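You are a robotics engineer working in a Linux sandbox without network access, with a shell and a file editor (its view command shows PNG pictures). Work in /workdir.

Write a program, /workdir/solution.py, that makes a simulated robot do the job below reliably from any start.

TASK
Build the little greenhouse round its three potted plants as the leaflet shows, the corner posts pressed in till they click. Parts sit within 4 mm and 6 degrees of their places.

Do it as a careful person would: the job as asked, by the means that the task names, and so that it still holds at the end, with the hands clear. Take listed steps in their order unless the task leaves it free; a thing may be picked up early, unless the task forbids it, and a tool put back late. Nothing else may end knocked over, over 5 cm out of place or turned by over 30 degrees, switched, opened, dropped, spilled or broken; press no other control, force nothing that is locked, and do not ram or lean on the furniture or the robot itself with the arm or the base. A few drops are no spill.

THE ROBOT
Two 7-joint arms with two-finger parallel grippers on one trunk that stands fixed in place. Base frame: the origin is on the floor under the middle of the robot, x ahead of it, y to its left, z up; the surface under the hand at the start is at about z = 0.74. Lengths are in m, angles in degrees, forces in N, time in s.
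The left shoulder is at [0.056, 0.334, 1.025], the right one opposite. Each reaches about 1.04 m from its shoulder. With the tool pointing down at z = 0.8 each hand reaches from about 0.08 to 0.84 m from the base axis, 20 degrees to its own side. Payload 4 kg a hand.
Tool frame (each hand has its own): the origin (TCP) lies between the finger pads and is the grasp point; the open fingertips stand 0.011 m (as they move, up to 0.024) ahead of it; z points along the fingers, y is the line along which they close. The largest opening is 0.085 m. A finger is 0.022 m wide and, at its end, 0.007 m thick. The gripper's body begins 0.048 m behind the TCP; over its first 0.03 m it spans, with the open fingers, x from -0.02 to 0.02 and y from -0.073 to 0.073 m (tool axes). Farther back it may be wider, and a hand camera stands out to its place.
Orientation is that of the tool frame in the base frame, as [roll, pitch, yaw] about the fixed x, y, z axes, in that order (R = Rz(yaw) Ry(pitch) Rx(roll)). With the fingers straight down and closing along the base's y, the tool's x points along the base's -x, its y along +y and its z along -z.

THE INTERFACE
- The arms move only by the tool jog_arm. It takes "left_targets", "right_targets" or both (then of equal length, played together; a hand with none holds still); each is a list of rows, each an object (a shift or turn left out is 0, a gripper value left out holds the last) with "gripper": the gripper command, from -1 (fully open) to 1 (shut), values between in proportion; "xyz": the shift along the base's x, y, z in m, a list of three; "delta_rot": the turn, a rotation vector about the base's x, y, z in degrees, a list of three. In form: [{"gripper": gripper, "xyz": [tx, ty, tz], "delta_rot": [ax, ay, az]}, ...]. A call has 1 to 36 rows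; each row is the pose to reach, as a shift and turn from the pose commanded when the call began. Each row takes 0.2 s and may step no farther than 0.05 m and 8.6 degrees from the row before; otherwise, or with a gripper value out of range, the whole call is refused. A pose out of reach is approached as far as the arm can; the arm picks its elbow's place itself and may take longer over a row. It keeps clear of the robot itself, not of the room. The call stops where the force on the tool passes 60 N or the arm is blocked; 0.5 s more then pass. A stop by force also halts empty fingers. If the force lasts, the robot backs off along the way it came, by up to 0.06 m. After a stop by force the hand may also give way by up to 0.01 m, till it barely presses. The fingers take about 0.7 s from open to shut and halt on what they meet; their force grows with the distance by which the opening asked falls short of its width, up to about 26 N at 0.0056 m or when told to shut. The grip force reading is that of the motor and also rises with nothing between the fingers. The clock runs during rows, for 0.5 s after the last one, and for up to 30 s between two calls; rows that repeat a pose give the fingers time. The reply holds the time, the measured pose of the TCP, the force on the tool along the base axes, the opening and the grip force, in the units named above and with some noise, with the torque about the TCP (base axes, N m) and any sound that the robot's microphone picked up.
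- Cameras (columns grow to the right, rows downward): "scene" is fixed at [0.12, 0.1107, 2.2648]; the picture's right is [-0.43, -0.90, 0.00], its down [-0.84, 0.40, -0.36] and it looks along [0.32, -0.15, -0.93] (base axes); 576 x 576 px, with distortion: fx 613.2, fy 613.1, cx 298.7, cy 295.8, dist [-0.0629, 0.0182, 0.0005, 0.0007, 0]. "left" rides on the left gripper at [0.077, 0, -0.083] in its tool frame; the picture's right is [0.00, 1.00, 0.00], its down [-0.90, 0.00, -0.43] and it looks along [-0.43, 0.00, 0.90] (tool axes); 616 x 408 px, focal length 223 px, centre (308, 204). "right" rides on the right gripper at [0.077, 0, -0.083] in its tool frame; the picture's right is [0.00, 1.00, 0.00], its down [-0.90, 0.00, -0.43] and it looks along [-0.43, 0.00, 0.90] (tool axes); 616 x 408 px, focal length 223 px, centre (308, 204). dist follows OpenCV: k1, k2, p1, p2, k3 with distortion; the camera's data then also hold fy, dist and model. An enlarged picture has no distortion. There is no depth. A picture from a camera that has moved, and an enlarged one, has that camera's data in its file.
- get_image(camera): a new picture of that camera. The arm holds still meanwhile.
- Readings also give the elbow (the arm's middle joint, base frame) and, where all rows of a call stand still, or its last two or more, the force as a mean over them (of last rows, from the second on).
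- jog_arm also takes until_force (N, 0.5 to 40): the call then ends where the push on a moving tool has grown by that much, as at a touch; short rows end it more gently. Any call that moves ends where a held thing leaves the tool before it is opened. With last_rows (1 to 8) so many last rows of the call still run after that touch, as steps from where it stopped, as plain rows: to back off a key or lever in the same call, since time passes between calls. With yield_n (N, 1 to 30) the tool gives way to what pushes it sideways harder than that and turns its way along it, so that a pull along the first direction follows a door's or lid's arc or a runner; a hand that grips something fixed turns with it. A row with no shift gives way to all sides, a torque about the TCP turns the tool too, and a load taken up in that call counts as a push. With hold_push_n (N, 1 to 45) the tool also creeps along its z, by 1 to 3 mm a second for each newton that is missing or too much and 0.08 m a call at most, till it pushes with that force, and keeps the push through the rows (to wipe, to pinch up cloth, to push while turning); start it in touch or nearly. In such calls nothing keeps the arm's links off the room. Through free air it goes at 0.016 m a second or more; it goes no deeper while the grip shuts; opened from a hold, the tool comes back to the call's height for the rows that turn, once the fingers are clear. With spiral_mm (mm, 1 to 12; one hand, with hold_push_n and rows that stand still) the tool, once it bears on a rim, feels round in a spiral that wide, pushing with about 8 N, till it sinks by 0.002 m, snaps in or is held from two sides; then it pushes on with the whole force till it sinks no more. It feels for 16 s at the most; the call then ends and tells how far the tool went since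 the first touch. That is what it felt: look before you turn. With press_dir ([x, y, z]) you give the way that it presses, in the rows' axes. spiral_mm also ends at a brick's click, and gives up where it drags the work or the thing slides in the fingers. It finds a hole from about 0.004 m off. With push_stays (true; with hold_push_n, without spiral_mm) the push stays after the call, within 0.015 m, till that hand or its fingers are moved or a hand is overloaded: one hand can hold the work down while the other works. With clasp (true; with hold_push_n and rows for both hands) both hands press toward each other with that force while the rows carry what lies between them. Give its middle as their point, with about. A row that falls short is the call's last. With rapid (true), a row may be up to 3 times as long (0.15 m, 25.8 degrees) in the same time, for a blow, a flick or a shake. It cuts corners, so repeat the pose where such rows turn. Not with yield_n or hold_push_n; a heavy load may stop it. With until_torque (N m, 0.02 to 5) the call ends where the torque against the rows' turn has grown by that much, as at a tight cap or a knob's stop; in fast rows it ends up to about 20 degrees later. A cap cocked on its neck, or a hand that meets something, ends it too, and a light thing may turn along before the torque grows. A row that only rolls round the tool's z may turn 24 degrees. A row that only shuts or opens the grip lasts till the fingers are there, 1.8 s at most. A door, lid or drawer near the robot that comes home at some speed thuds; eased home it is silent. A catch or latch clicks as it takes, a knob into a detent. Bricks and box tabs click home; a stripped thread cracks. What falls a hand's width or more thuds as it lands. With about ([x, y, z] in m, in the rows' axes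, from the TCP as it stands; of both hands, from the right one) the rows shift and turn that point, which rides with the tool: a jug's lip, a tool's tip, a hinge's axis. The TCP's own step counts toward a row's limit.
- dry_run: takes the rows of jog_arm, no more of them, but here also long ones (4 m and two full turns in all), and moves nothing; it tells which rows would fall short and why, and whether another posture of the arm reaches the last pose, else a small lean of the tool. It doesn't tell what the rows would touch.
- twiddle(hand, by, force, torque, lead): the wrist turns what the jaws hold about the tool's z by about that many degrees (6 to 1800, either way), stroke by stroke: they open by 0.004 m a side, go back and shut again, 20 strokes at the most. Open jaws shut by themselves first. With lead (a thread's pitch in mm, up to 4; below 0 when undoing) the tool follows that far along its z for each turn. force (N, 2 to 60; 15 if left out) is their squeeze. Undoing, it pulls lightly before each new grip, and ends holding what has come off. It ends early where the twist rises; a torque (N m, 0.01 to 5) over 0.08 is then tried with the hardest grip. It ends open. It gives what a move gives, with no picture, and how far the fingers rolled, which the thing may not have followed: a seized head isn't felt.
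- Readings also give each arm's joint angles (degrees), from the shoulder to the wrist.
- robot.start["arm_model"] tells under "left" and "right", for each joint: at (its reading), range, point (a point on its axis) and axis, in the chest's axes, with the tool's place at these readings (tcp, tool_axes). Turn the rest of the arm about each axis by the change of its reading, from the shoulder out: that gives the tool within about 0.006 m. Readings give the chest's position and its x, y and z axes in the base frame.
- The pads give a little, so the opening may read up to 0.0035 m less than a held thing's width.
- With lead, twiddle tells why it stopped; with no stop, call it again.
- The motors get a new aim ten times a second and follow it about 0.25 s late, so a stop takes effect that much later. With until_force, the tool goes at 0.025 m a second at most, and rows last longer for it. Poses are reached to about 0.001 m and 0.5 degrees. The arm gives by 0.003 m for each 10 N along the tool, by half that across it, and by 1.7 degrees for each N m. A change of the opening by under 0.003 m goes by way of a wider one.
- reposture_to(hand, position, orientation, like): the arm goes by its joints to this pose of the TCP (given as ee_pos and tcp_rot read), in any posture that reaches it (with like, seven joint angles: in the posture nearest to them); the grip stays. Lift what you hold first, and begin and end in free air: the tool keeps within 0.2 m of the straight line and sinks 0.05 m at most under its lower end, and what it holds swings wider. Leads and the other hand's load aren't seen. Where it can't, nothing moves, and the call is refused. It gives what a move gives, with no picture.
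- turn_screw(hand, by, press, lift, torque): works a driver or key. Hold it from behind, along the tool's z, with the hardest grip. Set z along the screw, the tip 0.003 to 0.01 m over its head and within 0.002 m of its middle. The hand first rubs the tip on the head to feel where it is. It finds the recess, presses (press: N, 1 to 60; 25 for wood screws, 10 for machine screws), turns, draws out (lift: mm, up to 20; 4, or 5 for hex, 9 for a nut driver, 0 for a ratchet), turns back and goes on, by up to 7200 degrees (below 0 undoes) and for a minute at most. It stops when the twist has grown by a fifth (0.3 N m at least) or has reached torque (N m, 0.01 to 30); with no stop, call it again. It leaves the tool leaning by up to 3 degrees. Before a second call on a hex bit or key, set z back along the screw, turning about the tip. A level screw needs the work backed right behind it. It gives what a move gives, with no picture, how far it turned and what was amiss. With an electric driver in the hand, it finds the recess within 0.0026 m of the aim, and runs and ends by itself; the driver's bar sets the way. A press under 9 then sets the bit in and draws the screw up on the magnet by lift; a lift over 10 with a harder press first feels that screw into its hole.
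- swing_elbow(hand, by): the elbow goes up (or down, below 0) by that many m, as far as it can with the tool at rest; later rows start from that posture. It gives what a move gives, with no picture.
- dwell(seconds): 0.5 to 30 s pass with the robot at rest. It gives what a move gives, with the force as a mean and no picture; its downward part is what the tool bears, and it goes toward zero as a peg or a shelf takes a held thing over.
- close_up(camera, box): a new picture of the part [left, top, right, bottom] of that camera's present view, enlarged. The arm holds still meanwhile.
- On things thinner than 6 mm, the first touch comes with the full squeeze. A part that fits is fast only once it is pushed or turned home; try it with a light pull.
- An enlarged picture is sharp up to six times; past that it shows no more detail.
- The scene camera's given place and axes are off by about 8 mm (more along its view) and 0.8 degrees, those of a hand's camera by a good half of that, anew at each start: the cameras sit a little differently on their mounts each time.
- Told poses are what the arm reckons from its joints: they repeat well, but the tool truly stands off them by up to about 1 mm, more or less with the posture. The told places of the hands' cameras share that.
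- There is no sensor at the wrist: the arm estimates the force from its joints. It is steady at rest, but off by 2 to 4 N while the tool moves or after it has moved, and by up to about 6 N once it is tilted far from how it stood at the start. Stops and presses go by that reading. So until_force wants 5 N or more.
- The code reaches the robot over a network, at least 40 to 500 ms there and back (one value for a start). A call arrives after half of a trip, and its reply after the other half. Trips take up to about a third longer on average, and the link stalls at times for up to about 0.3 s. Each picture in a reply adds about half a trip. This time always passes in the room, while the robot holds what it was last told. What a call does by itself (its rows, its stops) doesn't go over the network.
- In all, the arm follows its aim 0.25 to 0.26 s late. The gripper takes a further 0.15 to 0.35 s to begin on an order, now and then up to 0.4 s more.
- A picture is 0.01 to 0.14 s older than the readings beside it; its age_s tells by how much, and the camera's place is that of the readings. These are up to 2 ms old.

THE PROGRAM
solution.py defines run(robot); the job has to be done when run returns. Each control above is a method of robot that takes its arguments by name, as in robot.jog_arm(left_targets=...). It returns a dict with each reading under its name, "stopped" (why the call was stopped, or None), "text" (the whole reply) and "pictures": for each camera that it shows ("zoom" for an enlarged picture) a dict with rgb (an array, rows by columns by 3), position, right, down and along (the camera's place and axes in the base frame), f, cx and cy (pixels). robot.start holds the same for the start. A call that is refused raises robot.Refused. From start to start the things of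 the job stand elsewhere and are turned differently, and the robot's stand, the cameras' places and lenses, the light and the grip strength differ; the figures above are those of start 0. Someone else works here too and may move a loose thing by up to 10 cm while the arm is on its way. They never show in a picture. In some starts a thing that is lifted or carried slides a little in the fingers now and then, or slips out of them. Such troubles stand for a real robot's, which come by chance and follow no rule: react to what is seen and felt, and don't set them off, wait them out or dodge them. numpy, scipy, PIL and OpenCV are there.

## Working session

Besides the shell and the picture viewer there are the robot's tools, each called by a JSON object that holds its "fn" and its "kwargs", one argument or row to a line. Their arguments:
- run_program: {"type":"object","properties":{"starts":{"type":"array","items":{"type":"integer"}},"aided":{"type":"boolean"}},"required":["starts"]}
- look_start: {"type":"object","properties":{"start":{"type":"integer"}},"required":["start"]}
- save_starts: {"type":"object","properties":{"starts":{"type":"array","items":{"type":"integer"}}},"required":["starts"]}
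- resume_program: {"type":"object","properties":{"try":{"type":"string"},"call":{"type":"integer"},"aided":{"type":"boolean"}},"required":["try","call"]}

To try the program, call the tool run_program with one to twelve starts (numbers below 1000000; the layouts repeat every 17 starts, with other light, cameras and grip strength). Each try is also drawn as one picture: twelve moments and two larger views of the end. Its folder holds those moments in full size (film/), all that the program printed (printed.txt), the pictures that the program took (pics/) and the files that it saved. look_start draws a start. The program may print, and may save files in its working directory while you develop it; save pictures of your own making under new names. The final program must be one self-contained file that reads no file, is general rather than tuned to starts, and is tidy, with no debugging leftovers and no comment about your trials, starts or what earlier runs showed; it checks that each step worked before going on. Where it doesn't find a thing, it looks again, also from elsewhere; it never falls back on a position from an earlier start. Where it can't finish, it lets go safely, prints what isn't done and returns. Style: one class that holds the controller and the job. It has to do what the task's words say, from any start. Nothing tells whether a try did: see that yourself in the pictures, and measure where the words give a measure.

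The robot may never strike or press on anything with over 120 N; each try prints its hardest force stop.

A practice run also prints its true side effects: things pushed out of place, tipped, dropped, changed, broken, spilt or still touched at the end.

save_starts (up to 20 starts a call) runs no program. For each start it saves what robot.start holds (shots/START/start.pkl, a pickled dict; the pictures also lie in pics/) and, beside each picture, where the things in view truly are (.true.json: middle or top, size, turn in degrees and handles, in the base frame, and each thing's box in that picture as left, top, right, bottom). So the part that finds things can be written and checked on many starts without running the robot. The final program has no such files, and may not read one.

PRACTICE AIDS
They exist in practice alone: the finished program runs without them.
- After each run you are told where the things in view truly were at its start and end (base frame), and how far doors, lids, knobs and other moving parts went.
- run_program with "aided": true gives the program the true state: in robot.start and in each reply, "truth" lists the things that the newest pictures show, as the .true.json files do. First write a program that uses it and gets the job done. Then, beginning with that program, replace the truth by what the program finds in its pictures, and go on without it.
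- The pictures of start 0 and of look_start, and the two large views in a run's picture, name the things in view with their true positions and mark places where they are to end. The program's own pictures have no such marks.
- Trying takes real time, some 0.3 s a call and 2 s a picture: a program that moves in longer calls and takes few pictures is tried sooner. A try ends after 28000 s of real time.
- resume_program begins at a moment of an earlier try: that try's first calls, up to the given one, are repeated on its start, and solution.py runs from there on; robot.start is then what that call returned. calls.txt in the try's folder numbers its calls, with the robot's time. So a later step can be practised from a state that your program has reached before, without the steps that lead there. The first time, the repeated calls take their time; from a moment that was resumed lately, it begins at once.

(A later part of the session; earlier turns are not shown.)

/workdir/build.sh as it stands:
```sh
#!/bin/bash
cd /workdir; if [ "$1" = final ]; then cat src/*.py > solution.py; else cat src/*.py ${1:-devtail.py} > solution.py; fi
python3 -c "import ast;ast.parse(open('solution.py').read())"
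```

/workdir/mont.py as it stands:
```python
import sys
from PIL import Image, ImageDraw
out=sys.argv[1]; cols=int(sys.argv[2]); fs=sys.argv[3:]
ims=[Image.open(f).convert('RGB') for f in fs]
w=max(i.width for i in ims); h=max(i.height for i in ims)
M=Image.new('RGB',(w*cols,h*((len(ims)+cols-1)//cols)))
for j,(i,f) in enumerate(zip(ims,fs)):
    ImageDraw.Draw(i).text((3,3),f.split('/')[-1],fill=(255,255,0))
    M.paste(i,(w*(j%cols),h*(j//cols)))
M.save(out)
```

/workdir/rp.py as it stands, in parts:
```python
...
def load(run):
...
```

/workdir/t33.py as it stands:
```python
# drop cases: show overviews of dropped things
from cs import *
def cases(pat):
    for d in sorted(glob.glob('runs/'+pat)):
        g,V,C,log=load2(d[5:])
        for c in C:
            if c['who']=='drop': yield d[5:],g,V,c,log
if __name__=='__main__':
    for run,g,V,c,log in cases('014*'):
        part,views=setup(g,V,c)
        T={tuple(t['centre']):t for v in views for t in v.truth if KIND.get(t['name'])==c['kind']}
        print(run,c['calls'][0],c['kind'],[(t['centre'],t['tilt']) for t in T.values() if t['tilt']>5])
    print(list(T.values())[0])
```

```bash
cd /workdir && cat t50.py && cat devlib.py && cat mkdrop.sh && cat droptail.py && cat devtail.py
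```

```text
# cache the world after each pane drop
from t33 import *
def one(a):
    run,c0=a; g,V,C,log=load2(run); c=[c for c in C if c['who']=='drop' and c['calls'][0]==c0][0]
    part,views=setup(g,V,c); g.parts.pop(); kind=c['kind']; g.set_wall(g.base.pose[1,3]-.625)
    T={tuple(np.round(t['centre'],2)):t for v in views for t in v.truth if KIND.get(t['name'])==kind and t['tilt']>10 and t['centre'][2]>.7}
    if not T: return None
    for p in g.parts:
        if p.placed and p.kind!='base':
            s=min([s for s in g.seats if s.kind==p.kind],key=lambda s:np.linalg.norm((g.seat_pose(s)-p.pose)[:3,3])); s.part=p
    seat=[s for s in g.seats if s.kind==kind and not s.part][0]
    g.fall=Record(kind=kind,spot=np.r_[list(T.values())[-1]['centre'][:2],g.table],site=g.seat_pose(seat))
    g.overviews=lambda: views[:12]; g.look_round=lambda *a: views[12:]; g.name_plants=lambda v: 0; g.survey()
    return run,c0,kind,[(p.kind,p.pose,p.placed) for p in g.parts],list(T.values())
if __name__=='__main__':
    from multiprocessing import Pool
    A=[]; seen=set()
    for pat in ('014*','017*'):
      for a in cases(pat):
        key=(a[0],tuple(a[3]['fall'].spot) if 'fall' in a[3] else a[3]['calls'][0])
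        if key not in seen and a[3]['kind'] in WALL_PANES: A.append((a[0],a[3]['calls'][0]))
        seen.add(key)
    A.append([(a[0],a[3]['calls'][0]) for a in cases('017_start208')][-1])
    pickle.dump([r for r in Pool(2).map(one,A) if r],open('v/panes.pkl','wb'))
import numpy as np, cv2, pickle
from scipy.spatial.transform import Rotation as Rot
np.set_printoptions(precision=4,suppress=True,linewidth=200)
R0=np.diag([1.,-1.,-1.])
def Rz(a): return Rot.from_euler('z',a,degrees=True).as_matrix()
def Ry(a): return Rot.from_euler('y',a,degrees=True).as_matrix()
def Rx(a): return Rot.from_euler('x',a,degrees=True).as_matrix()
def ori(yaw,lean=0): return Rz(yaw)@R0@Ry(lean)   # lean>0: fingers point toward the camera side
CAMP=np.array([0.077,0,-0.083]); CAMA=np.array([-0.43,0,0.903])
def split(R):
    z=R[:,2]; ax=np.cross([0,0,-1.],z); s=np.linalg.norm(ax)
    sw=ax/s*np.arctan2(s,-z[2]) if s>1e-9 else np.zeros(3)
    x=Rot.from_rotvec(-sw).apply(R[:,0]); return sw,np.degrees(np.arctan2(x[1],x[0]))
def join(sw,yaw): return Rot.from_rotvec(sw).as_matrix()@Rz(yaw)@R0
class Dev:
    def __init__(s,robot):
        s.r=robot; s.last=robot.start; s.cmd={}; s.grip={'left':-1,'right':-1}; s.pics={}; s.yaw={}
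        for h in ('left','right'):
            s.cmd[h]=s.pose(h); y=split(s.cmd[h][1])[1]; q7=s.last[h+'_joint angles'][6]*(-1 if h=='left' else 1)
            s.yaw[h]=y+360*round((q7-y)/360)
    def pose(s,h):
        return np.array(s.last[h+'_ee_pos']),Rot.from_euler('xyz',s.last[h+'_tcp_rot'],degrees=True).as_matrix()
    def move(s,h,p=None,R=None,grip=None,step=0.04,hold=0,v=False,**kw):
        p0,Ra=s.cmd[h]
        p=p0 if p is None else np.array(p,float); R=Ra if R is None else R
        s0,y0=split(Ra); y0+=360*round((s.yaw[h]-y0)/360); s1,y1=split(R)
        n=int(max(1,np.ceil(np.linalg.norm(p-p0)/step),np.ceil(np.hypot(np.degrees(np.linalg.norm(s1-s0))*1.2,y1-y0)/7.5)))
        if grip is not None: s.grip[h]=grip
        rows=[]
        for k in range(1,n+1):
            t=k/n; Rk=join(s0+(s1-s0)*t,y0+(y1-y0)*t)
            rows.append((p0+(p-p0)*t,Rk))
        rows+=[rows[-1]]*hold
        while rows:
            part,rows=rows[:20 if len(rows)>30 or abs(y1-y0)>150 else 36],rows[20 if len(rows)>30 or abs(y1-y0)>150 else 36:]
            p0,Ra=s.cmd[h]
            T=[{'xyz':(a-p0).tolist(),'delta_rot':Rot.from_matrix(B@Ra.T).as_rotvec(degrees=True).tolist(),'gripper':s.grip[h]} for a,B in part]
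            s.last=s.r.jog_arm(**{h+'_targets':T},**kw)
            s.cmd[h]=part[-1]
            q,Q=s.pose(h)
            if s.last['stopped'] or np.linalg.norm(q-part[-1][0])>0.01 or 'hold_push_n' in kw:
                s.cmd[h]=(q,Q if np.linalg.norm(Rot.from_matrix(Q@R.T).as_rotvec(degrees=True))>1.5 else R); v=True; break
        y=split(s.cmd[h][1])[1]; s.yaw[h]=y
        L=s.last
        print(h[0],'to',p.round(4),'err',((q-p)*1000).round(1),Rot.from_matrix(Q@R.T).as_rotvec(degrees=True).round(2),'F',L[h+'_wrist_force'],'gap',L[h+'_finger_gap'],'q',np.round(L[h+'_joint angles']),'elb',L[h+'_elbow'],L['stopped'])
        if v: print('   ',[l for l in L['text'].split('\n') if not l.startswith(('left_','right_','chest','time_s'))])
        return s.last
    def aim(s,h,target,R,dist):
        return s.move(h,np.array(target)-R@CAMA*dist-R@CAMP,R,hold=1)
    def zoom(s,h,target,half,name):
        p,R=s.pose(h); c=p+R@CAMP
        d=R.T@(np.array(target)-c); z=d@CAMA
        u=308+223*d[1]/z; v=204+223*(d@np.array([-0.903,0,-0.43]))/z
        w=min(308,max(223*half/z,51)); hh=w*408/616
        u=np.clip(u,w,616-w); v=np.clip(v,hh,408-hh)
        box=[int(u-w),int(v-hh),int(u+w),int(v+hh)]
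        r=s.r.close_up(camera=h,box=box); P=r['pictures']['zoom']
        cv2.imwrite(name+'.png',P['rgb'][:,:,::-1]); P=dict(P); P['tool']=(p,R); P['hand']=h; P['gap']=s.last[h+'_finger_gap']; P['truth']=r.get('truth'); s.pics[name]=P
        print('  ',name,box,P['f'],R.T@(P['position']-p),R.T@P['along'],R.T@P['right'])
    def view(s,h,target,R,dist,half,name):
        s.aim(h,target,R,dist); s.zoom(h,target,half,name)
    def save(s): pickle.dump(s.pics,open('pics.pkl','wb'))
def rodr(a,t):
    K=np.array([[0,-a[2],a[1]],[a[2],0,-a[0]],[-a[1],a[0],0]]); return np.eye(3)+np.sin(t)*K+(1-np.cos(t))*K@K
class Arm:
    def __init__(s,start,h):
        m=start['arm_model'][h]; c=np.array(start['chest position'])
        s.q0=np.radians(m['at']); s.pt=np.array(m['point'])+c; s.ax=np.array(m['axis']); s.ax/=np.linalg.norm(s.ax,axis=1)[:,None]
        s.tcp=np.array(m['tcp'])+c; s.R=Rot.from_matrix(np.array(m['tool_axes']).T).as_matrix(); s.lim=np.radians(m['range'])
    def fk(s,q):
        R=np.eye(3);t=np.zeros(3);P=[];A=[]
        for i in range(7):
            P.append(R@s.pt[i]+t);A.append(R@s.ax[i])
            Q=rodr(s.ax[i],q[i]-s.q0[i]); t=t+R@(s.pt[i]-Q@s.pt[i]); R=R@Q
        p=R@s.tcp+t;P=np.array(P);A=np.array(A)
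        return p,R@s.R,P,np.vstack([np.cross(A,p-P).T,A.T])
    def step(s,q,p,R,it=3,free=1):
        for _ in range(it):
            a,B,P,J=s.fk(q); e=np.r_[p-a,Rot.from_matrix(R@B.T).as_rotvec()]; J[:,2]*=free
            q=np.clip(q+J.T@np.linalg.solve(J@J.T+1e-4*np.eye(6),e),s.lim[:,0],s.lim[:,1])
        return q,np.linalg.norm(e[:3])+.1*np.linalg.norm(e[3:])
    def ik(s,p,R):
        q=np.radians([0,25,0,80,0,75,0.]); p0,Ra,_,_=s.fk(q); s0,y0=split(Ra); s1,y1=split(R)
        for t in np.linspace(0,1,9)[1:]: q,e=s.step(q,p0+(p-p0)*t,join(s0+(s1-s0)*t,y0+(y1-y0)*t),2,0)
        return s.step(q,p,R,6,0)
def goto(s,h,p,R):
    if not hasattr(s,'arm'): s.arm={k:Arm(s.r.start,k) for k in('left','right')}
    p=np.array(p,float); q,e=s.arm[h].ik(p,R); t0=s.last['time_s']
    s.last=s.r.reposture_to(hand=h,position=p.tolist(),orientation=Rot.from_matrix(R).as_euler('xyz',degrees=True).tolist(),like=np.degrees(q).tolist())
    s.cmd[h]=(p,R); s.yaw[h]=split(R)[1]; a,Q=s.pose(h); L=s.last
    print(h[0],'goto',p.round(4),'err',((a-p)*1000).round(1),Rot.from_matrix(Q@R.T).as_rotvec(degrees=True).round(2),'ik',round(e,4),np.degrees(q).round(),'q',np.round(L[h+'_joint angles']),'gap',L[h+'_finger_gap'],'dt',round(L['time_s']-t0,1),L['stopped'])
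Dev.goto=goto
def gap(g): return 1-2*g/0.085
#!/bin/bash
cd /workdir; (sed '/^import sys/,$d' devtail.py; echo "WHICH=lambda r: $1"; cat droptail2.txt) > droptail.py; ./build.sh droptail.py


# ---- dev
import pickle,time,builtins
_out=open('dev.txt','w')
def dprint(*a): builtins.print(*a,file=_out,flush=True)
class Rec:
    def __init__(s,robot): s._r=robot; s.start=robot.start; s.Refused=robot.Refused; s.log=[]; s.t0=time.time()
    def __getattr__(s,name):
        def call(**kw):
            try: r=getattr(s._r,name)(**kw)
            except s.Refused as e: s.log.append((name,kw,str(e))); dprint('  REFUSED',name,e); raise
            s.log.append((name,kw,{**r,'pictures':{k:{a:b for a,b in p.items() if a!='rgb'} for k,p in r['pictures'].items()}}))
            x=[l for l in r['text'].split('\n') if not l.startswith(('left_','right_','chest','time_s')) and 'joints allow' not in l and 'stops so far' not in l] if name!='close_up' else []
            if x or name not in('jog_arm','close_up'): dprint(f'  #{len(s.log)} t={r.get("time_s")}',name,x)
            return r
        return call
    def save(s): pickle.dump((s.start,s.log),open('log.pkl','wb')); dprint('real time',round(time.time()-s.t0))
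_K={'potted ruby houseleek':'pot','potted white ghost plant':'pot','potted golden sedum':'pot','long wall pane':'long pane','short wall pane':'short pane','roof frame':'frame','roof pane':'roof pane','ridge cap':'cap','corner post':'post','slate base':'base'}
np.set_printoptions(precision=1,suppress=True,linewidth=200)
_S=np.array([1000]*3+[57.3]*3)
_fit_pose=fit_pose
_fits=[]
def fit_pose(shape,guess,views,sigma,blockers=()):
    f=_fit_pose(shape,guess,views,sigma,blockers); f.guess=guess; _fits.append(f); del _fits[:-12]; return f
class Dev(Greenhouse):
    def tag(s): return f'#{len(s.robot.log)} t={s.reading["time_s"]:.0f}'
    def find_wall(s): super().find_wall(); dprint(s.tag(),'survey wall',s.wall)
    def examine(s,part):
        before=part.pose
        try: super().examine(part)
        finally:
            n=len(s.robot.log); V=[i+1 for i in range(n) if s.robot.log[i][0]=='close_up'][-3:]
            s.robot.cases.append(dict(who='examine',kind=part.kind,guess=before,calls=V,others=[(p.kind,p.pose,p.placed) for p in s.parts if p is not part],mounts={h:(x.mount,x.gain) for h,x in s.hands.items()}))
            dprint(s.tag(),'survey examine',part.kind,[(round(tilt(f.pose)),round(f.quality*100),round(f.agreement*100)) for f in _fits[-1-len(KINDS[part.kind].alike):]],s.err(part,Record(truth=[t for i in V for t in s.robot.log[i-1][2].get('truth') or []])))
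    def look(s,hand,points,margin=.015,lenience=.45):
        v=super().look(hand,points,margin,lenience); v.call=len(s.robot.log); v.truth=s.robot.log[-1][2].get('truth'); v.track=offset(s.hands[hand].goal,v.tool)*_S; return v
    def err(s,part,view):
        T=view.truth or []
        if isinstance(T,dict): T=[t for x in T.values() for t in x]
        c=s.shapes[part.kind].corners; m=carry(part.pose,(c.min(0)+c.max(0))/2)
        t=min([t for t in T if _K.get(t['name'])==part.kind],key=lambda t:np.linalg.norm(m-t['centre']),default=None)
        if not t: return ''
        per=360/KINDS[part.kind].turns
        return f"err {(m-t['centre'])*1000} yaw {(heading(part.pose)-t['yaw']+per/2)%per-per/2 if part.kind!='pot' else 0:.1f} tilt {tilt(part.pose):.1f}/{t['tilt']}"
    def measure(s,part,views,sigma,yaws=(0,)):
        before=part.pose; who=sys._getframe(1).f_code.co_name
        s.robot.cases.append(dict(who=who,kind=part.kind,guess=before,sigma=sigma,yaws=yaws,calls=[v.call for v in views],others=[(p.kind,p.pose,p.placed) for p in s.parts if p is not part],mounts={h:(x.mount,x.gain) for h,x in s.hands.items()}))
        try: super().measure(part,views,sigma,yaws)
        finally: dprint(f'  {who} #{views[-1].call} n{len(views)} q {max(f.quality for f in _fits[-len(yaws):]):.2f} step {offset(before,part.pose)*_S} {s.err(part,views[-1])} track {views[-1].track}')
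    def measure_hold(s,views):
        view=views[0]; st=s.hands[view.hand]; part=st.load; before=part.pose
        for f in _fits[-len(views):]: dprint(f'    site q {f.quality:.2f} {offset(f.guess,f.pose)*_S}')
        s.robot.cases.append(dict(who='aim',kind=part.kind,guess=before,sigma=None,yaws=None,calls=[v.call for v in views],cameras=[v.camera for v in views],others=[(p.kind,p.pose,p.placed) for p in s.parts if p is not part],mounts={h:(x.mount,x.gain) for h,x in s.hands.items()}))
        try: super().measure_hold(views)
        finally: dprint(f'  aim #{view.call} n{len(views)} q {max(f.quality for f in _fits[-7:]):.2f} step {offset(before,part.pose)*_S} {s.err(part,view)} track {view.track} qs',[round(f.agreement*100) for f in _fits[-7:]])
    def plan(s,seat):
        p=super().plan(seat); dprint(f'{s.tag()} {seat.name}: {p.hand} cost {p.cost:.1f} lean {tilt(p.grasp@DOWN):.0f} yaw {swing_and_yaw(p.start@p.grasp)[1]:.0f}>{swing_and_yaw(p.end@p.grasp)[1]:.0f} from {p.start[:3,3]*1000} {"" if p.final else "STAGE"}'); return p
    def press(s,hand,home,kind):
        r=super().press(hand,home,kind); dprint(f'    rest {(s.tool(hand)-home)[:3,3]*1000} F {s.reading[hand+"_wrist_force"]} {s.sounds} {"" if r else "FAILED"}'); return r
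    def survey(s):
        super().survey(); dprint(s.tag(),'survey',' '.join(f'{p.kind}{(p.pose[:3,3]*1000).round().astype(int)}' for p in s.parts if not p.placed))
    def recover(s,seat): dprint(s.tag(),"SETBACK",sys.exc_info()[1]); super().recover(seat)
WHICH=lambda r: [[int(r.integers(3,7)),int(r.integers(11,15))],[int(r.integers(7,11))],[int(r.integers(11,14)),14]][int(r.integers(3))]

class Dropper(Dev):
    """drops parts once on their way, and goes on past seats that fail"""
    def jog(s,hand,rows,gap=None,**o):
        k=getattr(s,'drop',None)
        if k is None or not s.hands[hand].load or len(rows)<6: return super().jog(hand,rows,gap,**o)
        k=max(3,min(33,int(k*len(rows)))); dprint('DROP at row',k,'of',len(rows))
        s.drop=None; st=s.hands[hand]; rows=(rows+rows[-1:]*3)[:k+3]
        g=1-2*(s.gap(hand)+.008)/.085
        T=[{"xyz":(r-st.goal)[:3,3].tolist(),"gripper":1.0 if i<k-2 else g,"delta_rot":(rotvec(r[:3,:3]@st.goal[:3,:3].T)/DEG).tolist()} for i,r in enumerate(rows)]
        s.reading=s.robot.jog_arm(**{hand+'_targets':T}); st.gap=0
        s.reading=s.robot.jog_arm(**{hand+'_targets':[{"gripper":1.0}]*3}); st.goal=s.tool(hand)
        return True
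    def put(s,hand,seat,place):
        if any(seat is x for x in s.todo):
            s.todo=[x for x in s.todo if x is not seat]; s.drop=s.rng.uniform(.25,1)
        super().put(hand,seat,place)
    def survey(s):
        super().survey()
        L=[r.get('truth') or [] for n,k,r in s.robot.log[-30:] if isinstance(r,dict)]
        T={tuple(t['centre']):t for l in L for t in l if t['name'] in _K and t['tilt']>8}
        dprint('TILTED',[(t['name'][:10],t['centre'],t['tilt']) for t in T.values()],'FOUND',[(p.kind,carry(p.pose,s.shapes[p.kind].corners.mean(0)).round(3).tolist(),round(tilt(p.pose))) for p in s.parts if not p.placed and tilt(p.pose)>8])
    def overviews(s):
        s.V=super().overviews(); return s.V
    def look_round(s,spot,points,margin,away,lenience):
        V=super().look_round(spot,points,margin,away,lenience)
        if not lenience: s.robot.cases.append(dict(who='drop',kind=s.fall.kind,guess=pose(spot),fall=s.fall,calls=[v.call for v in s.V+V],others=[(p.kind,p.pose,p.placed) for p in s.parts],mounts={h:(x.mount,x.gain) for h,x in s.hands.items()}))
        return V
    def build(s):
        s.rng=np.random.default_rng(int(s.robot.start['pictures']['scene']['rgb'].sum()))
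        s.todo=[s.seats[i] for i in WHICH(s.rng)]; surveyed=False
        for seat in s.seats:
            setbacks=0
            if not s.todo and not getattr(s,'open',0): break
            s.open=any(seat is x for x in s.todo)
            while not seat.part and setbacks<5:
                try:
                    if not surveyed: s.survey(); surveyed=True
                    s.advance(seat)
                except (Setback,s.robot.Refused) as e:
                    setbacks+=1; surveyed=False; s.recover(seat)
            if s.open or not seat.part: print(seat.name,'ok' if seat.part else 'LOST',setbacks); dprint('RESULT',seat.name,bool(seat.part),setbacks)
            s.open=0
            if not seat.part and seat.kind!='pot': break
import sys
def run(robot):
    robot=Rec(robot); robot.cases=[]
    try: Dropper(robot).build()
    finally: robot.save(); pickle.dump(robot.cases,open('cases.pkl','wb'))


# ---- dev
import pickle,time,builtins
_out=open('dev.txt','w')
def dprint(*a): builtins.print(*a,file=_out,flush=True)
class Rec:
    def __init__(s,robot): s._r=robot; s.start=robot.start; s.Refused=robot.Refused; s.log=[]; s.t0=time.time()
    def __getattr__(s,name):
        def call(**kw):
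            try: r=getattr(s._r,name)(**kw)
            except s.Refused as e: s.log.append((name,kw,str(e))); dprint('  REFUSED',name,e); raise
            s.log.append((name,kw,{**r,'pictures':{k:{a:b for a,b in p.items() if a!='rgb'} for k,p in r['pictures'].items()}}))
            x=[l for l in r['text'].split('\n') if not l.startswith(('left_','right_','chest','time_s')) and 'joints allow' not in l and 'stops so far' not in l] if name!='close_up' else []
            if x or name not in('jog_arm','close_up'): dprint(f'  #{len(s.log)} t={r.get("time_s")}',name,x)
            return r
        return call
    def save(s): pickle.dump((s.start,s.log),open('log.pkl','wb')); dprint('real time',round(time.time()-s.t0))
_K={'potted ruby houseleek':'pot','potted white ghost plant':'pot','potted golden sedum':'pot','long wall pane':'long pane','short wall pane':'short pane','roof frame':'frame','roof pane':'roof pane','ridge cap':'cap','corner post':'post','slate base':'base'}
np.set_printoptions(precision=1,suppress=True,linewidth=200)
_S=np.array([1000]*3+[57.3]*3)
_fit_pose=fit_pose
_fits=[]
def fit_pose(shape,guess,views,sigma,blockers=()):
    f=_fit_pose(shape,guess,views,sigma,blockers); f.guess=guess; _fits.append(f); del _fits[:-12]; return f
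class Dev(Greenhouse):
    def tag(s): return f'#{len(s.robot.log)} t={s.reading["time_s"]:.0f}'
    def find_wall(s): super().find_wall(); dprint(s.tag(),'survey wall',s.wall)
    def examine(s,part):
        before=part.pose
        try: super().examine(part)
        finally:
            n=len(s.robot.log); V=[i+1 for i in range(n) if s.robot.log[i][0]=='close_up'][-3:]
            s.robot.cases.append(dict(who='examine',kind=part.kind,guess=before,calls=V,others=[(p.kind,p.pose,p.placed) for p in s.parts if p is not part],mounts={h:(x.mount,x.gain) for h,x in s.hands.items()}))
            dprint(s.tag(),'survey examine',part.kind,[(round(tilt(f.pose)),round(f.quality*100),round(f.agreement*100)) for f in _fits[-1-len(KINDS[part.kind].alike):]],s.err(part,Record(truth=[t for i in V for t in s.robot.log[i-1][2].get('truth') or []])))
    def look(s,hand,points,margin=.015,lenience=.45):
        v=super().look(hand,points,margin,lenience); v.call=len(s.robot.log); v.truth=s.robot.log[-1][2].get('truth'); v.track=offset(s.hands[hand].goal,v.tool)*_S; return v
    def err(s,part,view):
        T=view.truth or []
        if isinstance(T,dict): T=[t for x in T.values() for t in x]
        c=s.shapes[part.kind].corners; m=carry(part.pose,(c.min(0)+c.max(0))/2)
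        t=min([t for t in T if _K.get(t['name'])==part.kind],key=lambda t:np.linalg.norm(m-t['centre']),default=None)
        if not t: return ''
        per=360/KINDS[part.kind].turns
        return f"err {(m-t['centre'])*1000} yaw {(heading(part.pose)-t['yaw']+per/2)%per-per/2 if part.kind!='pot' else 0:.1f} tilt {tilt(part.pose):.1f}/{t['tilt']}"
    def measure(s,part,views,sigma,yaws=(0,)):
        before=part.pose; who=sys._getframe(1).f_code.co_name
        s.robot.cases.append(dict(who=who,kind=part.kind,guess=before,sigma=sigma,yaws=yaws,calls=[v.call for v in views],others=[(p.kind,p.pose,p.placed) for p in s.parts if p is not part],mounts={h:(x.mount,x.gain) for h,x in s.hands.items()}))
        try: super().measure(part,views,sigma,yaws)
        finally: dprint(f'  {who} #{views[-1].call} n{len(views)} q {max(f.quality for f in _fits[-len(yaws):]):.2f} step {offset(before,part.pose)*_S} {s.err(part,views[-1])} track {views[-1].track}')
    def measure_hold(s,views):
        view=views[0]; st=s.hands[view.hand]; part=st.load; before=part.pose
        for f in _fits[-len(views):]: dprint(f'    site q {f.quality:.2f} {offset(f.guess,f.pose)*_S}')
        s.robot.cases.append(dict(who='aim',kind=part.kind,guess=before,sigma=None,yaws=None,calls=[v.call for v in views],cameras=[v.camera for v in views],others=[(p.kind,p.pose,p.placed) for p in s.parts if p is not part],mounts={h:(x.mount,x.gain) for h,x in s.hands.items()}))
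        try: super().measure_hold(views)
        finally: dprint(f'  aim #{view.call} n{len(views)} q {max(f.quality for f in _fits[-7:]):.2f} step {offset(before,part.pose)*_S} {s.err(part,view)} track {view.track} qs',[round(f.agreement*100) for f in _fits[-7:]])
    def plan(s,seat):
        p=super().plan(seat); dprint(f'{s.tag()} {seat.name}: {p.hand} cost {p.cost:.1f} lean {tilt(p.grasp@DOWN):.0f} yaw {swing_and_yaw(p.start@p.grasp)[1]:.0f}>{swing_and_yaw(p.end@p.grasp)[1]:.0f} from {p.start[:3,3]*1000} {"" if p.final else "STAGE"}'); return p
    def press(s,hand,home,kind):
        r=super().press(hand,home,kind); dprint(f'    rest {(s.tool(hand)-home)[:3,3]*1000} F {s.reading[hand+"_wrist_force"]} {s.sounds} {"" if r else "FAILED"}'); return r
    def survey(s):
        super().survey(); dprint(s.tag(),'survey',' '.join(f'{p.kind}{(p.pose[:3,3]*1000).round().astype(int)}' for p in s.parts if not p.placed))
    def recover(s,seat): dprint(s.tag(),"SETBACK",sys.exc_info()[1]); super().recover(seat)
import sys
def run(robot):
    robot=Rec(robot); robot.cases=[]
    try: Dev(robot).build()
    finally: robot.save(); pickle.dump(robot.cases,open('cases.pkl','wb'))
```

```bash
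cd /workdir && cat src/a_geometry.py && cat t45.py
```

```text
"""Builds the little greenhouse: pots, posts, wall panes, roof frame, roof panes, ridge cap.

Every part has a small 3-D model. The hand cameras are calibrated on the slate base; parts are
found by colour and then measured by fitting the model's edges to enlarged pictures.
"""
from contextlib import suppress
from functools import lru_cache
from itertools import permutations, product
from types import SimpleNamespace as Record

import cv2
import numpy as np
from scipy.linalg import block_diag
from scipy.ndimage import gaussian_filter, maximum_filter1d
from scipy.optimize import least_squares
from scipy.spatial import ConvexHull
from scipy.spatial.transform import Rotation

MM = 0.001
DEG = np.pi / 180
UP = np.array([0.0, 0.0, 1.0])


# ---------------------------------------------------------------- rigid poses (4 x 4)

def pose(position=(0, 0, 0), rotation=None):
    matrix = np.eye(4)
    matrix[:3, 3] = position
    if rotation is not None:
        matrix[:3, :3] = rotation
    return matrix


def shift(x=0.0, y=0.0, z=0.0):
    return pose((x, y, z))


def spin(vector):
    """Rotation matrix of a rotation vector in radians."""
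    return cv2.Rodrigues(np.array(vector, float))[0]


def rotvec(rotation):
    return Rotation.from_matrix(rotation).as_rotvec()


def turn(axis, degrees):
    return pose(rotation=spin(np.eye(3)["xyz".index(axis)] * degrees * DEG))


def inverse(matrix):
    return pose(-matrix[:3, :3].T @ matrix[:3, 3], matrix[:3, :3].T)


def carry(matrix, points):
    return np.asarray(points) @ matrix[:3, :3].T + matrix[:3, 3]


def nudge(matrix, step):
    """The pose after a small shift and turn along its own axes."""
    return matrix @ pose(step[:3], spin(step[3:]))


def offset(first, second):
    """The step with which nudge leads from the first pose to the second."""
    between = inverse(first) @ second
    return np.r_[between[:3, 3], rotvec(between[:3, :3])]


def unit(vectors):
    return vectors / np.maximum(np.linalg.norm(vectors, axis=-1, keepdims=True), 1e-12)


def heading(matrix):
    return np.degrees(np.arctan2(matrix[1, 0], matrix[0, 0]))


def tilt(matrix):
    return np.degrees(np.arccos(np.clip(matrix[2, 2], -1, 1)))


def spread(along, across, height, roll, pitch, yaw):
    """Standard deviations of a pose along its own axes, given in mm and degrees."""
    return np.r_[np.array([along, across, height]) * MM, np.array([roll, pitch, yaw]) * DEG]


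def own_axes(matrix, sigma):
    """Standard deviations along the outer axes, as those along the pose's own axes."""
    return np.sqrt(sigma.reshape(2, 3) ** 2 @ matrix[:3, :3] ** 2).ravel()


def close(first, second, metres, degrees):
    step = offset(first, second)
    return np.linalg.norm(step[:3]) < metres and np.linalg.norm(step[3:]) < degrees * DEG


# ---------------------------------------------------------------- shapes made of convex solids (mm)

def block(xs, ys, zs):
    return list(product(xs, ys, zs))


def circle(radius, z, x=0.0, y=0.0, count=24):
    angles = np.arange(count) * 2 * np.pi / count
    return [(x + radius * np.cos(a), y + radius * np.sin(a), z) for a in angles]


def lathe(profile, x=0.0, y=0.0, count=24):
    return [point for radius, z in profile for point in circle(radius, z, x, y, count)]


def square(half, z, x=0.0, y=0.0):
    return [(x + half * i, y + half * j, z) for i, j in ((-1, -1), (1, -1), (1, 1), (-1, 1))]


def mirrored(points, flips=((1, 1), (-1, 1), (1, -1), (-1, -1))):
    return [np.array(points, float) * (i, j, 1) for i, j in flips]


def bulk(solids):
    """The bounding planes of convex solids, stacked, with the index of each solid's first."""
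    planes = [np.unique(ConvexHull(np.array(s) * MM).equations.round(7), axis=0) for s in solids]
    return Record(planes=np.vstack(planes), first=np.cumsum([0] + [len(p) for p in planes[:-1]]))


def distance(body, points):
    """How far points lie outside the solids (below 0: inside)."""
    heights = points @ body.planes[:, :3].T + body.planes[:, 3]
    return np.maximum.reduceat(heights, body.first, axis=1).min(axis=1)


def clearance(body, extent, points):
    """The least distance of points from the solids, which span the points extent; 0.01 m at the most."""
    near = ((points > extent.min(axis=0) - 0.01) & (points < extent.max(axis=0) + 0.01)).all(axis=1)
    return distance(body, points[near]).min() if near.any() else 0.01


def hides(body, points, eye):
    """Which points the solids hide from the eye."""
    start = points @ body.planes[:, :3].T + body.planes[:, 3]
    rate = (eye - points) @ body.planes[:, :3].T
    rate[np.abs(rate) < 1e-12] = 1e-12
    crossing = -start / rate
    enter = np.maximum.reduceat(np.where(rate < 0, crossing, 0), body.first, axis=1)
    leave = np.minimum.reduceat(np.where(rate > 0, crossing, 1), body.first, axis=1)
    return (np.maximum(enter, 0) < np.minimum(leave, 1)).any(axis=1)


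def make_shape(colour, solids, holes=(), cover=(), lowest=-np.inf):
    """A part's model: its solids, and points along their edges with the two faces that meet there.

    holes are outlines (anticlockwise, facing up); cover is solids that only hide things; edges
    under the height lowest are left out.
    """
    edges = []
    for corners in solids:
        hull = ConvexHull(np.array(corners) * MM)
        for i, neighbours in enumerate(hull.neighbors):
            for j in neighbours[neighbours > i]:
                normals = hull.equations[[i, j], :3]
                if normals[0] @ normals[1] < 0.9999:
                    ends = hull.points[np.intersect1d(hull.simplices[i], hull.simplices[j])]
                    edges.append((*ends, *normals, False))
    for outline in holes:
        outline = np.array(outline) * MM
        for a, b in zip(outline, np.roll(outline, -1, axis=0)):
            edges.append((a, b, UP, unit(np.cross(UP, b - a)), True))
    rows = []
    for a, b, one, other, is_hole in edges:
        count = max(1, int(1.2 * np.sqrt(np.linalg.norm(b - a) / MM)))
        rows += [np.r_[a + (b - a) * (k + 0.5) / count, unit(b - a), one, other, is_hole] for k in range(count)]
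    rows = np.array([row for row in rows if row[2] > lowest * MM])
    body = bulk(solids)
    # Where solids join flush, or one lies inside another, there is no edge to see.
    side = np.cross(rows[:, 3:6], rows[:, 6:9])
    angles = (np.arange(24) + 0.37) * np.pi / 12
    filled = sum(distance(body, rows[:, :3] + 0.2 * MM * (np.cos(a) * rows[:, 6:9] + np.sin(a) * side)) < 0
                 for a in angles)
    rounded = np.sum(rows[:, 6:9] * rows[:, 9:12], axis=1) > 0.85
    keep = (rows[:, 12] > 0) | np.where(rounded, filled <= 12, (filled != 12) & (filled < 22))
    rows, rounded = rows[keep], rounded[keep]
    return Record(points=rows[:, :3], tangents=rows[:, 3:6], one=rows[:, 6:9], other=rows[:, 9:12],
                  hole=rows[:, 12] > 0, rounded=rounded, colour=np.full(len(rows), colour), solid=body,
                  solids=[np.array(corners) * MM for corners in solids],
                  body=bulk([*solids, *cover]), corners=np.vstack([*solids, *cover]) * MM)


def merge(members):
    """One rigid model from (shape, pose) pairs."""
    def gather(key, move=lambda place, values: values):
        return np.concatenate([move(place, getattr(shape, key)) for shape, place in members])

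    def rotate(place, vectors):
        return vectors @ place[:3, :3].T

    counts = np.cumsum([0] + [len(shape.body.planes) for shape, _ in members])
    body = Record(planes=np.vstack([shape.body.planes @ inverse(place) for shape, place in members]),
                  first=np.concatenate([shape.body.first + n for (shape, _), n in zip(members, counts)]))
    return Record(points=gather("points", carry), tangents=gather("tangents", rotate), one=gather("one", rotate),
                  other=gather("other", rotate), hole=gather("hole"), rounded=gather("rounded"),
                  colour=gather("colour"), solid=members[0][0].solid, solids=members[0][0].solids, body=body,
                  corners=gather("corners", carry))


def pane_border(half_length, low, high, faces, border=6.7):
    """The four bars of a pane, as (x, across the pane, through it) triples."""
    inner = half_length - border
    return [block((-half_length, -inner), (low, high), faces), block((inner, half_length), (low, high), faces),
            block((-inner, inner), (low, low + border), faces), block((-inner, inner), (high - border, high), faces)]


# offline: survey + plan on drop cases
from t33 import *
def one(a):
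    run,c0=a; g,V,C,log=load2(run); c=[c for c in C if c['who']=='drop' and c['calls'][0]==c0][0]
    part,views=setup(g,V,c); g.parts.pop(); kind=c['kind']; g.fall=c['fall']; g.set_wall(g.base.pose[1,3]-.625)
    for p in g.parts:
        if p.placed and p.kind!='base':
            s=min([s for s in g.seats if s.kind==p.kind],key=lambda s:np.linalg.norm((g.seat_pose(s)-p.pose)[:3,3])); s.part=p
    g.fall.site=getattr(g.fall,'site',g.seat_pose([s for s in g.seats if s.kind==kind and not s.part][0])); g.overviews=lambda: views[:12]; g.look_round=lambda *a: views[12:]; g.name_plants=lambda v: 0; t0=time.time(); g.survey()
    T={tuple(np.round(t['centre'],2)):t for v in views for t in v.truth if KIND.get(t['name'])==kind}; o=[]
    seat=[s for s in g.seats if s.kind==kind and not s.part][0]
    for p in g.parts:
        if p.kind==kind and not p.placed:
            m=carry(p.pose,mid(g,kind)); tt=min(T.values(),key=lambda t:np.linalg.norm(m-t['centre'])); p.plant=seat.plant
            o.append(f"d{np.linalg.norm(m-tt['centre'])*1000:.0f} t{tilt(p.pose):.0f}/{tt['tilt']}")
            if tilt(p.pose)>6:
                t1=time.time(); r=g.route([p],g.seat_pose(seat)); o[-1]+=f" {m[:2].round(2)} "+(f"{r.hand} {r.cost:.0f} {r.final}" if r else 'NONE')+f" {time.time()-t1:.0f}s"
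    return f"{run[9:]} {c0} {kind[:5]} missing {sum(s.kind==kind and not s.part for s in g.seats)} {[t['tilt'] for t in T.values()]} "+' | '.join(o)
if __name__=='__main__':
    from multiprocessing import Pool
    A=[]; seen=set()
    for a in cases(sys.argv[1]):
        key=(a[0],tuple(a[3]['fall'].spot))
        if key not in seen: A.append((a[0],a[3]['calls'][0]))
        seen.add(key)
    for r in Pool(2).imap(one,A): print(r,flush=True)
```

```bash
cd /workdir && ./build.sh && cat t33.py | head -60 && nproc && python3 - <<'E'
import pickle,numpy as np
np.set_printoptions(precision=3,suppress=True,linewidth=200)
for run,c0,kind,parts,T in pickle.load(open('v/panes.pkl','rb')):
    base=parts[0][1]
    print(run,c0,kind,'base',base[:2,3],[(t['centre'],t['tilt']) for t in T])
    for k,p,pl in parts:
        if k==kind and not pl and p[2,2]<.99: print('    ',p[:3,3],'x',p[:3,0],'z',p[:3,2],'n',p[:3,1])
E
```

```text
# drop cases: show overviews of dropped things
from cs import *
def cases(pat):
    for d in sorted(glob.glob('runs/'+pat)):
        g,V,C,log=load2(d[5:])
        for c in C:
            if c['who']=='drop': yield d[5:],g,V,c,log
if __name__=='__main__':
    for run,g,V,c,log in cases('014*'):
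        part,views=setup(g,V,c)
        T={tuple(t['centre']):t for v in views for t in v.truth if KIND.get(t['name'])==c['kind']}
        print(run,c['calls'][0],c['kind'],[(t['centre'],t['tilt']) for t in T.values() if t['tilt']>5])
    print(list(T.values())[0])
2
014_start68 164 short pane base [ 0.675 -0.015] [([0.577, 0.313, 0.774], 88)]
     [0.53  0.311 0.776] x [ 0.037 -0.964 -0.263] z [ 0.998  0.048 -0.034] n [-0.046  0.261 -0.964]
014_start68 208 short pane base [ 0.675 -0.015] [([0.577, 0.313, 0.774], 88), ([0.747, -0.025, 0.764], 99)]
     [ 0.711 -0.052  0.77 ] x [-0.593  0.797  0.114] z [ 0.782  0.604 -0.154] n [0.191 0.002 0.982]
014_start68 296 long pane base [ 0.675 -0.015] [([0.671, 0.161, 0.775], 77)]
     [0.716 0.164 0.763] x [ 0.055 -0.998 -0.012] z [-0.969 -0.057  0.239] n [0.239 0.002 0.971]
014_start69 162 short pane base [ 0.625 -0.015] [([0.652, 0.58, 0.741], 90)]
     [0.648 0.627 0.74 ] x [ 0.996  0.084 -0.01 ] z [ 0.084 -0.996 -0.001] n [ 0.01 -0.    1.  ]
014_start69 206 short pane base [ 0.625 -0.015] [([0.652, 0.58, 0.741], 90), ([0.65, 0.1, 0.811], 90)]
     [0.675 0.06  0.811] x [0.077 0.047 0.996] z [-0.529  0.849  0.001] n [ 0.845  0.527 -0.09 ]
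     [0.789 0.    0.818] x [-0.559  0.485  0.672] z [ 0.44   0.861 -0.256] n [ 0.703 -0.153  0.695]
014_start69 251 long pane base [ 0.625 -0.015] [([0.666, 0.272, 0.793], 19)]
     [0.681 0.272 0.836] x [-0.005  1.     0.002] z [-0.308  0.001 -0.951] n [ 0.951  0.006 -0.308]
014_start69 288 long pane base [ 0.625 -0.015] [([0.673, 0.271, 0.795], 11)]
014_start70 208 short pane base [ 0.575 -0.015] [([0.526, 0.445, 0.76], 113)]
     [0.513 0.405 0.777] x [-0.946  0.323  0.007] z [ 0.295  0.872 -0.39 ] n [0.132 0.367 0.921]
014_start70 252 long pane base [ 0.575 -0.015] [([0.554, 0.295, 0.807], 39)]
     [0.526 0.296 0.844] x [-0.003 -1.     0.008] z [ 0.617 -0.008 -0.787] n [-0.787 -0.003 -0.617]
014_start70 299 long pane base [ 0.575 -0.015] [([0.554, 0.295, 0.807], 39), ([0.682, 0.272, 0.768], 96)]
     [0.636 0.279 0.772] x [-0.138 -0.99   0.011] z [ 0.986 -0.138 -0.094] n [-0.095  0.003 -0.995]
     [0.527 0.296 0.843] x [-0.003 -1.     0.013] z [ 0.611 -0.012 -0.791] n [-0.791 -0.006 -0.611]
014_start71 164 short pane base [0.624 0.085] [([0.518, 0.514, 0.758], 111)]
     [0.531 0.473 0.774] x [-0.94  -0.342  0.002] z [-0.322  0.881 -0.348] n [-0.117  0.328  0.937]
014_start71 208 short pane base [0.624 0.085] [([0.518, 0.515, 0.757], 110), ([0.581, 0.424, 0.772], 90)]
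     [0.539 0.426 0.785] x [0.014 1.    0.011] z [ 0.973 -0.011 -0.23 ] n [ 0.23  -0.014  0.973]
     [0.582 0.467 0.79 ] x [-0.336 -0.195  0.921] z [-0.48   0.877  0.01 ] n [0.811 0.438 0.388]
014_start71 252 long pane base [0.624 0.085] [([0.639, 0.21, 0.791], 49)]
     [0.671 0.199 0.82 ] x [-0.423 -0.901  0.101] z [-0.715  0.263 -0.647] n [-0.556  0.346  0.755]
014_start71 296 long pane base [0.624 0.085] [([0.638, 0.21, 0.79], 51)]
     [0.67  0.198 0.82 ] x [ 0.418  0.904 -0.09 ] z [-0.717  0.268 -0.644] n [ 0.558 -0.334 -0.76 ]
014_start73 163 short pane base [0.575 0.084] [([0.46, 0.311, 0.764], 91)]
     [0.47  0.357 0.764] x [ 0.975 -0.211 -0.071] z [-0.212 -0.977 -0.008] n [ 0.068 -0.023  0.997]
014_start73 207 short pane base [0.575 0.084] [([0.46, 0.311, 0.764], 91)]
     [0.47  0.357 0.761] x [ 0.974 -0.212 -0.084] z [-0.209 -0.977  0.037] n [0.09  0.019 0.996]
014_start73 251 long pane base [0.575 0.084] [([0.681, 0.377, 0.768], 96)]
     [0.635 0.378 0.772] x [ 0.     1.    -0.001] z [ 0.996 -0.    -0.094] n [0.094 0.001 0.996]
014_start73 297 long pane base [0.575 0.084] [([0.681, 0.377, 0.768], 96)]
     [0.635 0.378 0.771] x [ 0.     1.    -0.001] z [ 0.996 -0.    -0.085] n [0.085 0.001 0.996]
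014_start81 186 short pane base [0.575 0.034] [([0.518, 0.333, 0.796], 33)]
     [0.513 0.358 0.757] x [ 0.987  0.021 -0.161] z [ 0.148 -0.522  0.84 ] n [0.067 0.853 0.518]
014_start81 230 short pane base [0.575 0.034] [([0.517, 0.314, 0.773], 73), ([0.59, 0.2, 0.774], 90)]
     [0.637 0.209 0.774] x [-0.131  0.733  0.668] z [-0.984 -0.176 -0.001] n [-0.117  0.658 -0.744]
     [0.521 0.27  0.786] x [-0.981  0.     0.196] z [-0.057  0.956 -0.286] n [0.188 0.292 0.938]
014_start81 274 long pane base [0.575 0.034] [([0.692, 0.338, 0.766], 90)]
     [0.646 0.34  0.766] x [0.032 0.999 0.015] z [ 0.999 -0.032  0.015] n [-0.016 -0.015  1.   ]
014_start81 328 long pane base [0.575 0.034] [([0.691, 0.338, 0.766], 90)]
     [0.74  0.336 0.767] x [ 0.038  0.999 -0.001] z [-0.999  0.038  0.005] n [-0.005 -0.001 -1.   ]
017_start208 289 long pane base [ 0.624 -0.016] [([0.634, 0.268, 0.776], 76)]
     [0.588 0.267 0.765] x [-0.005  1.     0.003] z [0.972 0.005 0.235] n [-0.235 -0.004  0.972]
017_start212 326 long pane base [ 0.675 -0.015] [([0.518, -0.007, 0.753], 92)]
     [0.531 0.037 0.754] x [-0.943  0.309 -0.126] z [-0.307 -0.951 -0.034] n [ 0.131 -0.006 -0.991]
017_start217 381 long pane base [0.575 0.035] [([0.619, 0.343, 0.77], 89)]
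     [0.602 0.299 0.768] x [-0.932  0.36   0.033] z [0.361 0.932 0.026] n [ 0.021 -0.037  0.999]
017_start218 264 short pane base [0.624 0.135] [([0.572, 0.397, 0.772], 90)]
     [0.523 0.394 0.773] x [ 0.055 -0.998 -0.024] z [0.998 0.055 0.006] n [ 0.005  0.024 -1.   ]
017_start219 238 short pane base [0.675 0.085] [([0.72, 0.308, 0.797], 90)]
     [0.719 0.354 0.796] x [0.246 0.003 0.969] z [ 0.007 -1.     0.002] n [-0.969 -0.006  0.246]
017_start208 528 long pane base [ 0.624 -0.016] [([0.633, 0.269, 0.777], 69)]
     [0.675 0.268 0.794] x [ 0.005 -1.    -0.   ] z [-0.931 -0.005 -0.364] n [-0.364 -0.002  0.931]
```

View /workdir/start0/pics/000_scene.png

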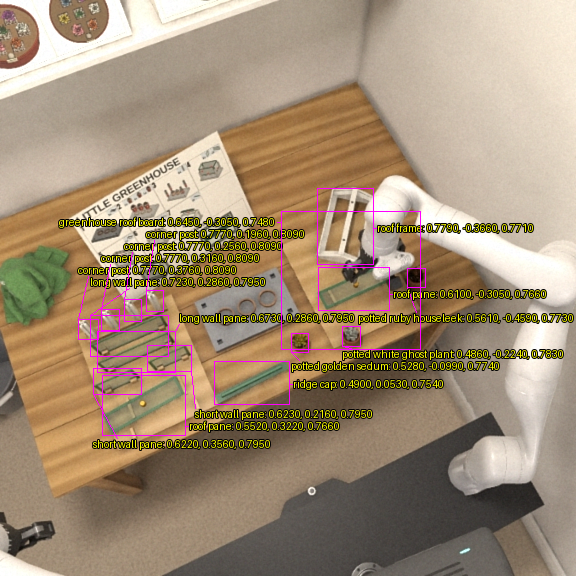

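```bash
cd /workdir && cat pic.py && python3 - <<'E'
import pickle,glob,cv2,numpy as np
ims=[]
for run,c0 in (('017_start208',289),('017_start217',381),('017_start218',264),('017_start212',326)):
    C=pickle.load(open(glob.glob(f'runs/{run}/**/cases.pkl',recursive=True)[0],'rb'))
    c=[c for c in C if c['who']=='drop' and c['calls'][0]==c0][0]
    print(run,c['calls'][12:])
E
ls runs/017_start208 runs/017_start208/pics | head -20
```

```text
import sys,glob,pickle,subprocess
run=sys.argv[1]; start,log=pickle.load(open(f'runs/{run}/log.pkl','rb'))
calls=[i+1 for i,(n,k,r) in enumerate(log) if n=='close_up']; F=dict(zip(calls,sorted(glob.glob(f'runs/{run}/pics/*_zoom.png'),key=lambda f:int(f.split('/')[-1].split('_')[0]))))
subprocess.run(['python3','mont.py','v/a.png','3' if len(sys.argv)>6 else '2']+[F[int(c)] for c in sys.argv[2:]])
017_start208 [319, 322, 325]
017_start217 [411, 414, 417]
017_start218 [294, 297, 300]
017_start212 [357, 360, 363]
runs/017_start208:
calls.txt
cases.pkl
dev.txt
film
film.png
log.pkl
pics
printed.txt
solution.py

runs/017_start208/pics:
000_left.json
000_left.png
000_right.json
000_right.png
000_scene.json
000_scene.png
005_zoom.json
005_zoom.png
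```

```bash
cd /workdir && python3 pic.py 017_start208 319 322 && cp v/a.png v/a1.png && python3 pic.py 017_start218 294 297 && cp v/a.png v/a2.png && python3 pic.py 017_start217 411 414 && cp v/a.png v/a3.png && python3 -c "
import cv2,numpy as np
I=[cv2.imread(f'v/a{i}.png') for i in (1,2,3)]
cv2.imwrite('v/a.png',np.vstack(I)); print(I[0].shape)"
```

```text
(408, 1232, 3)
```

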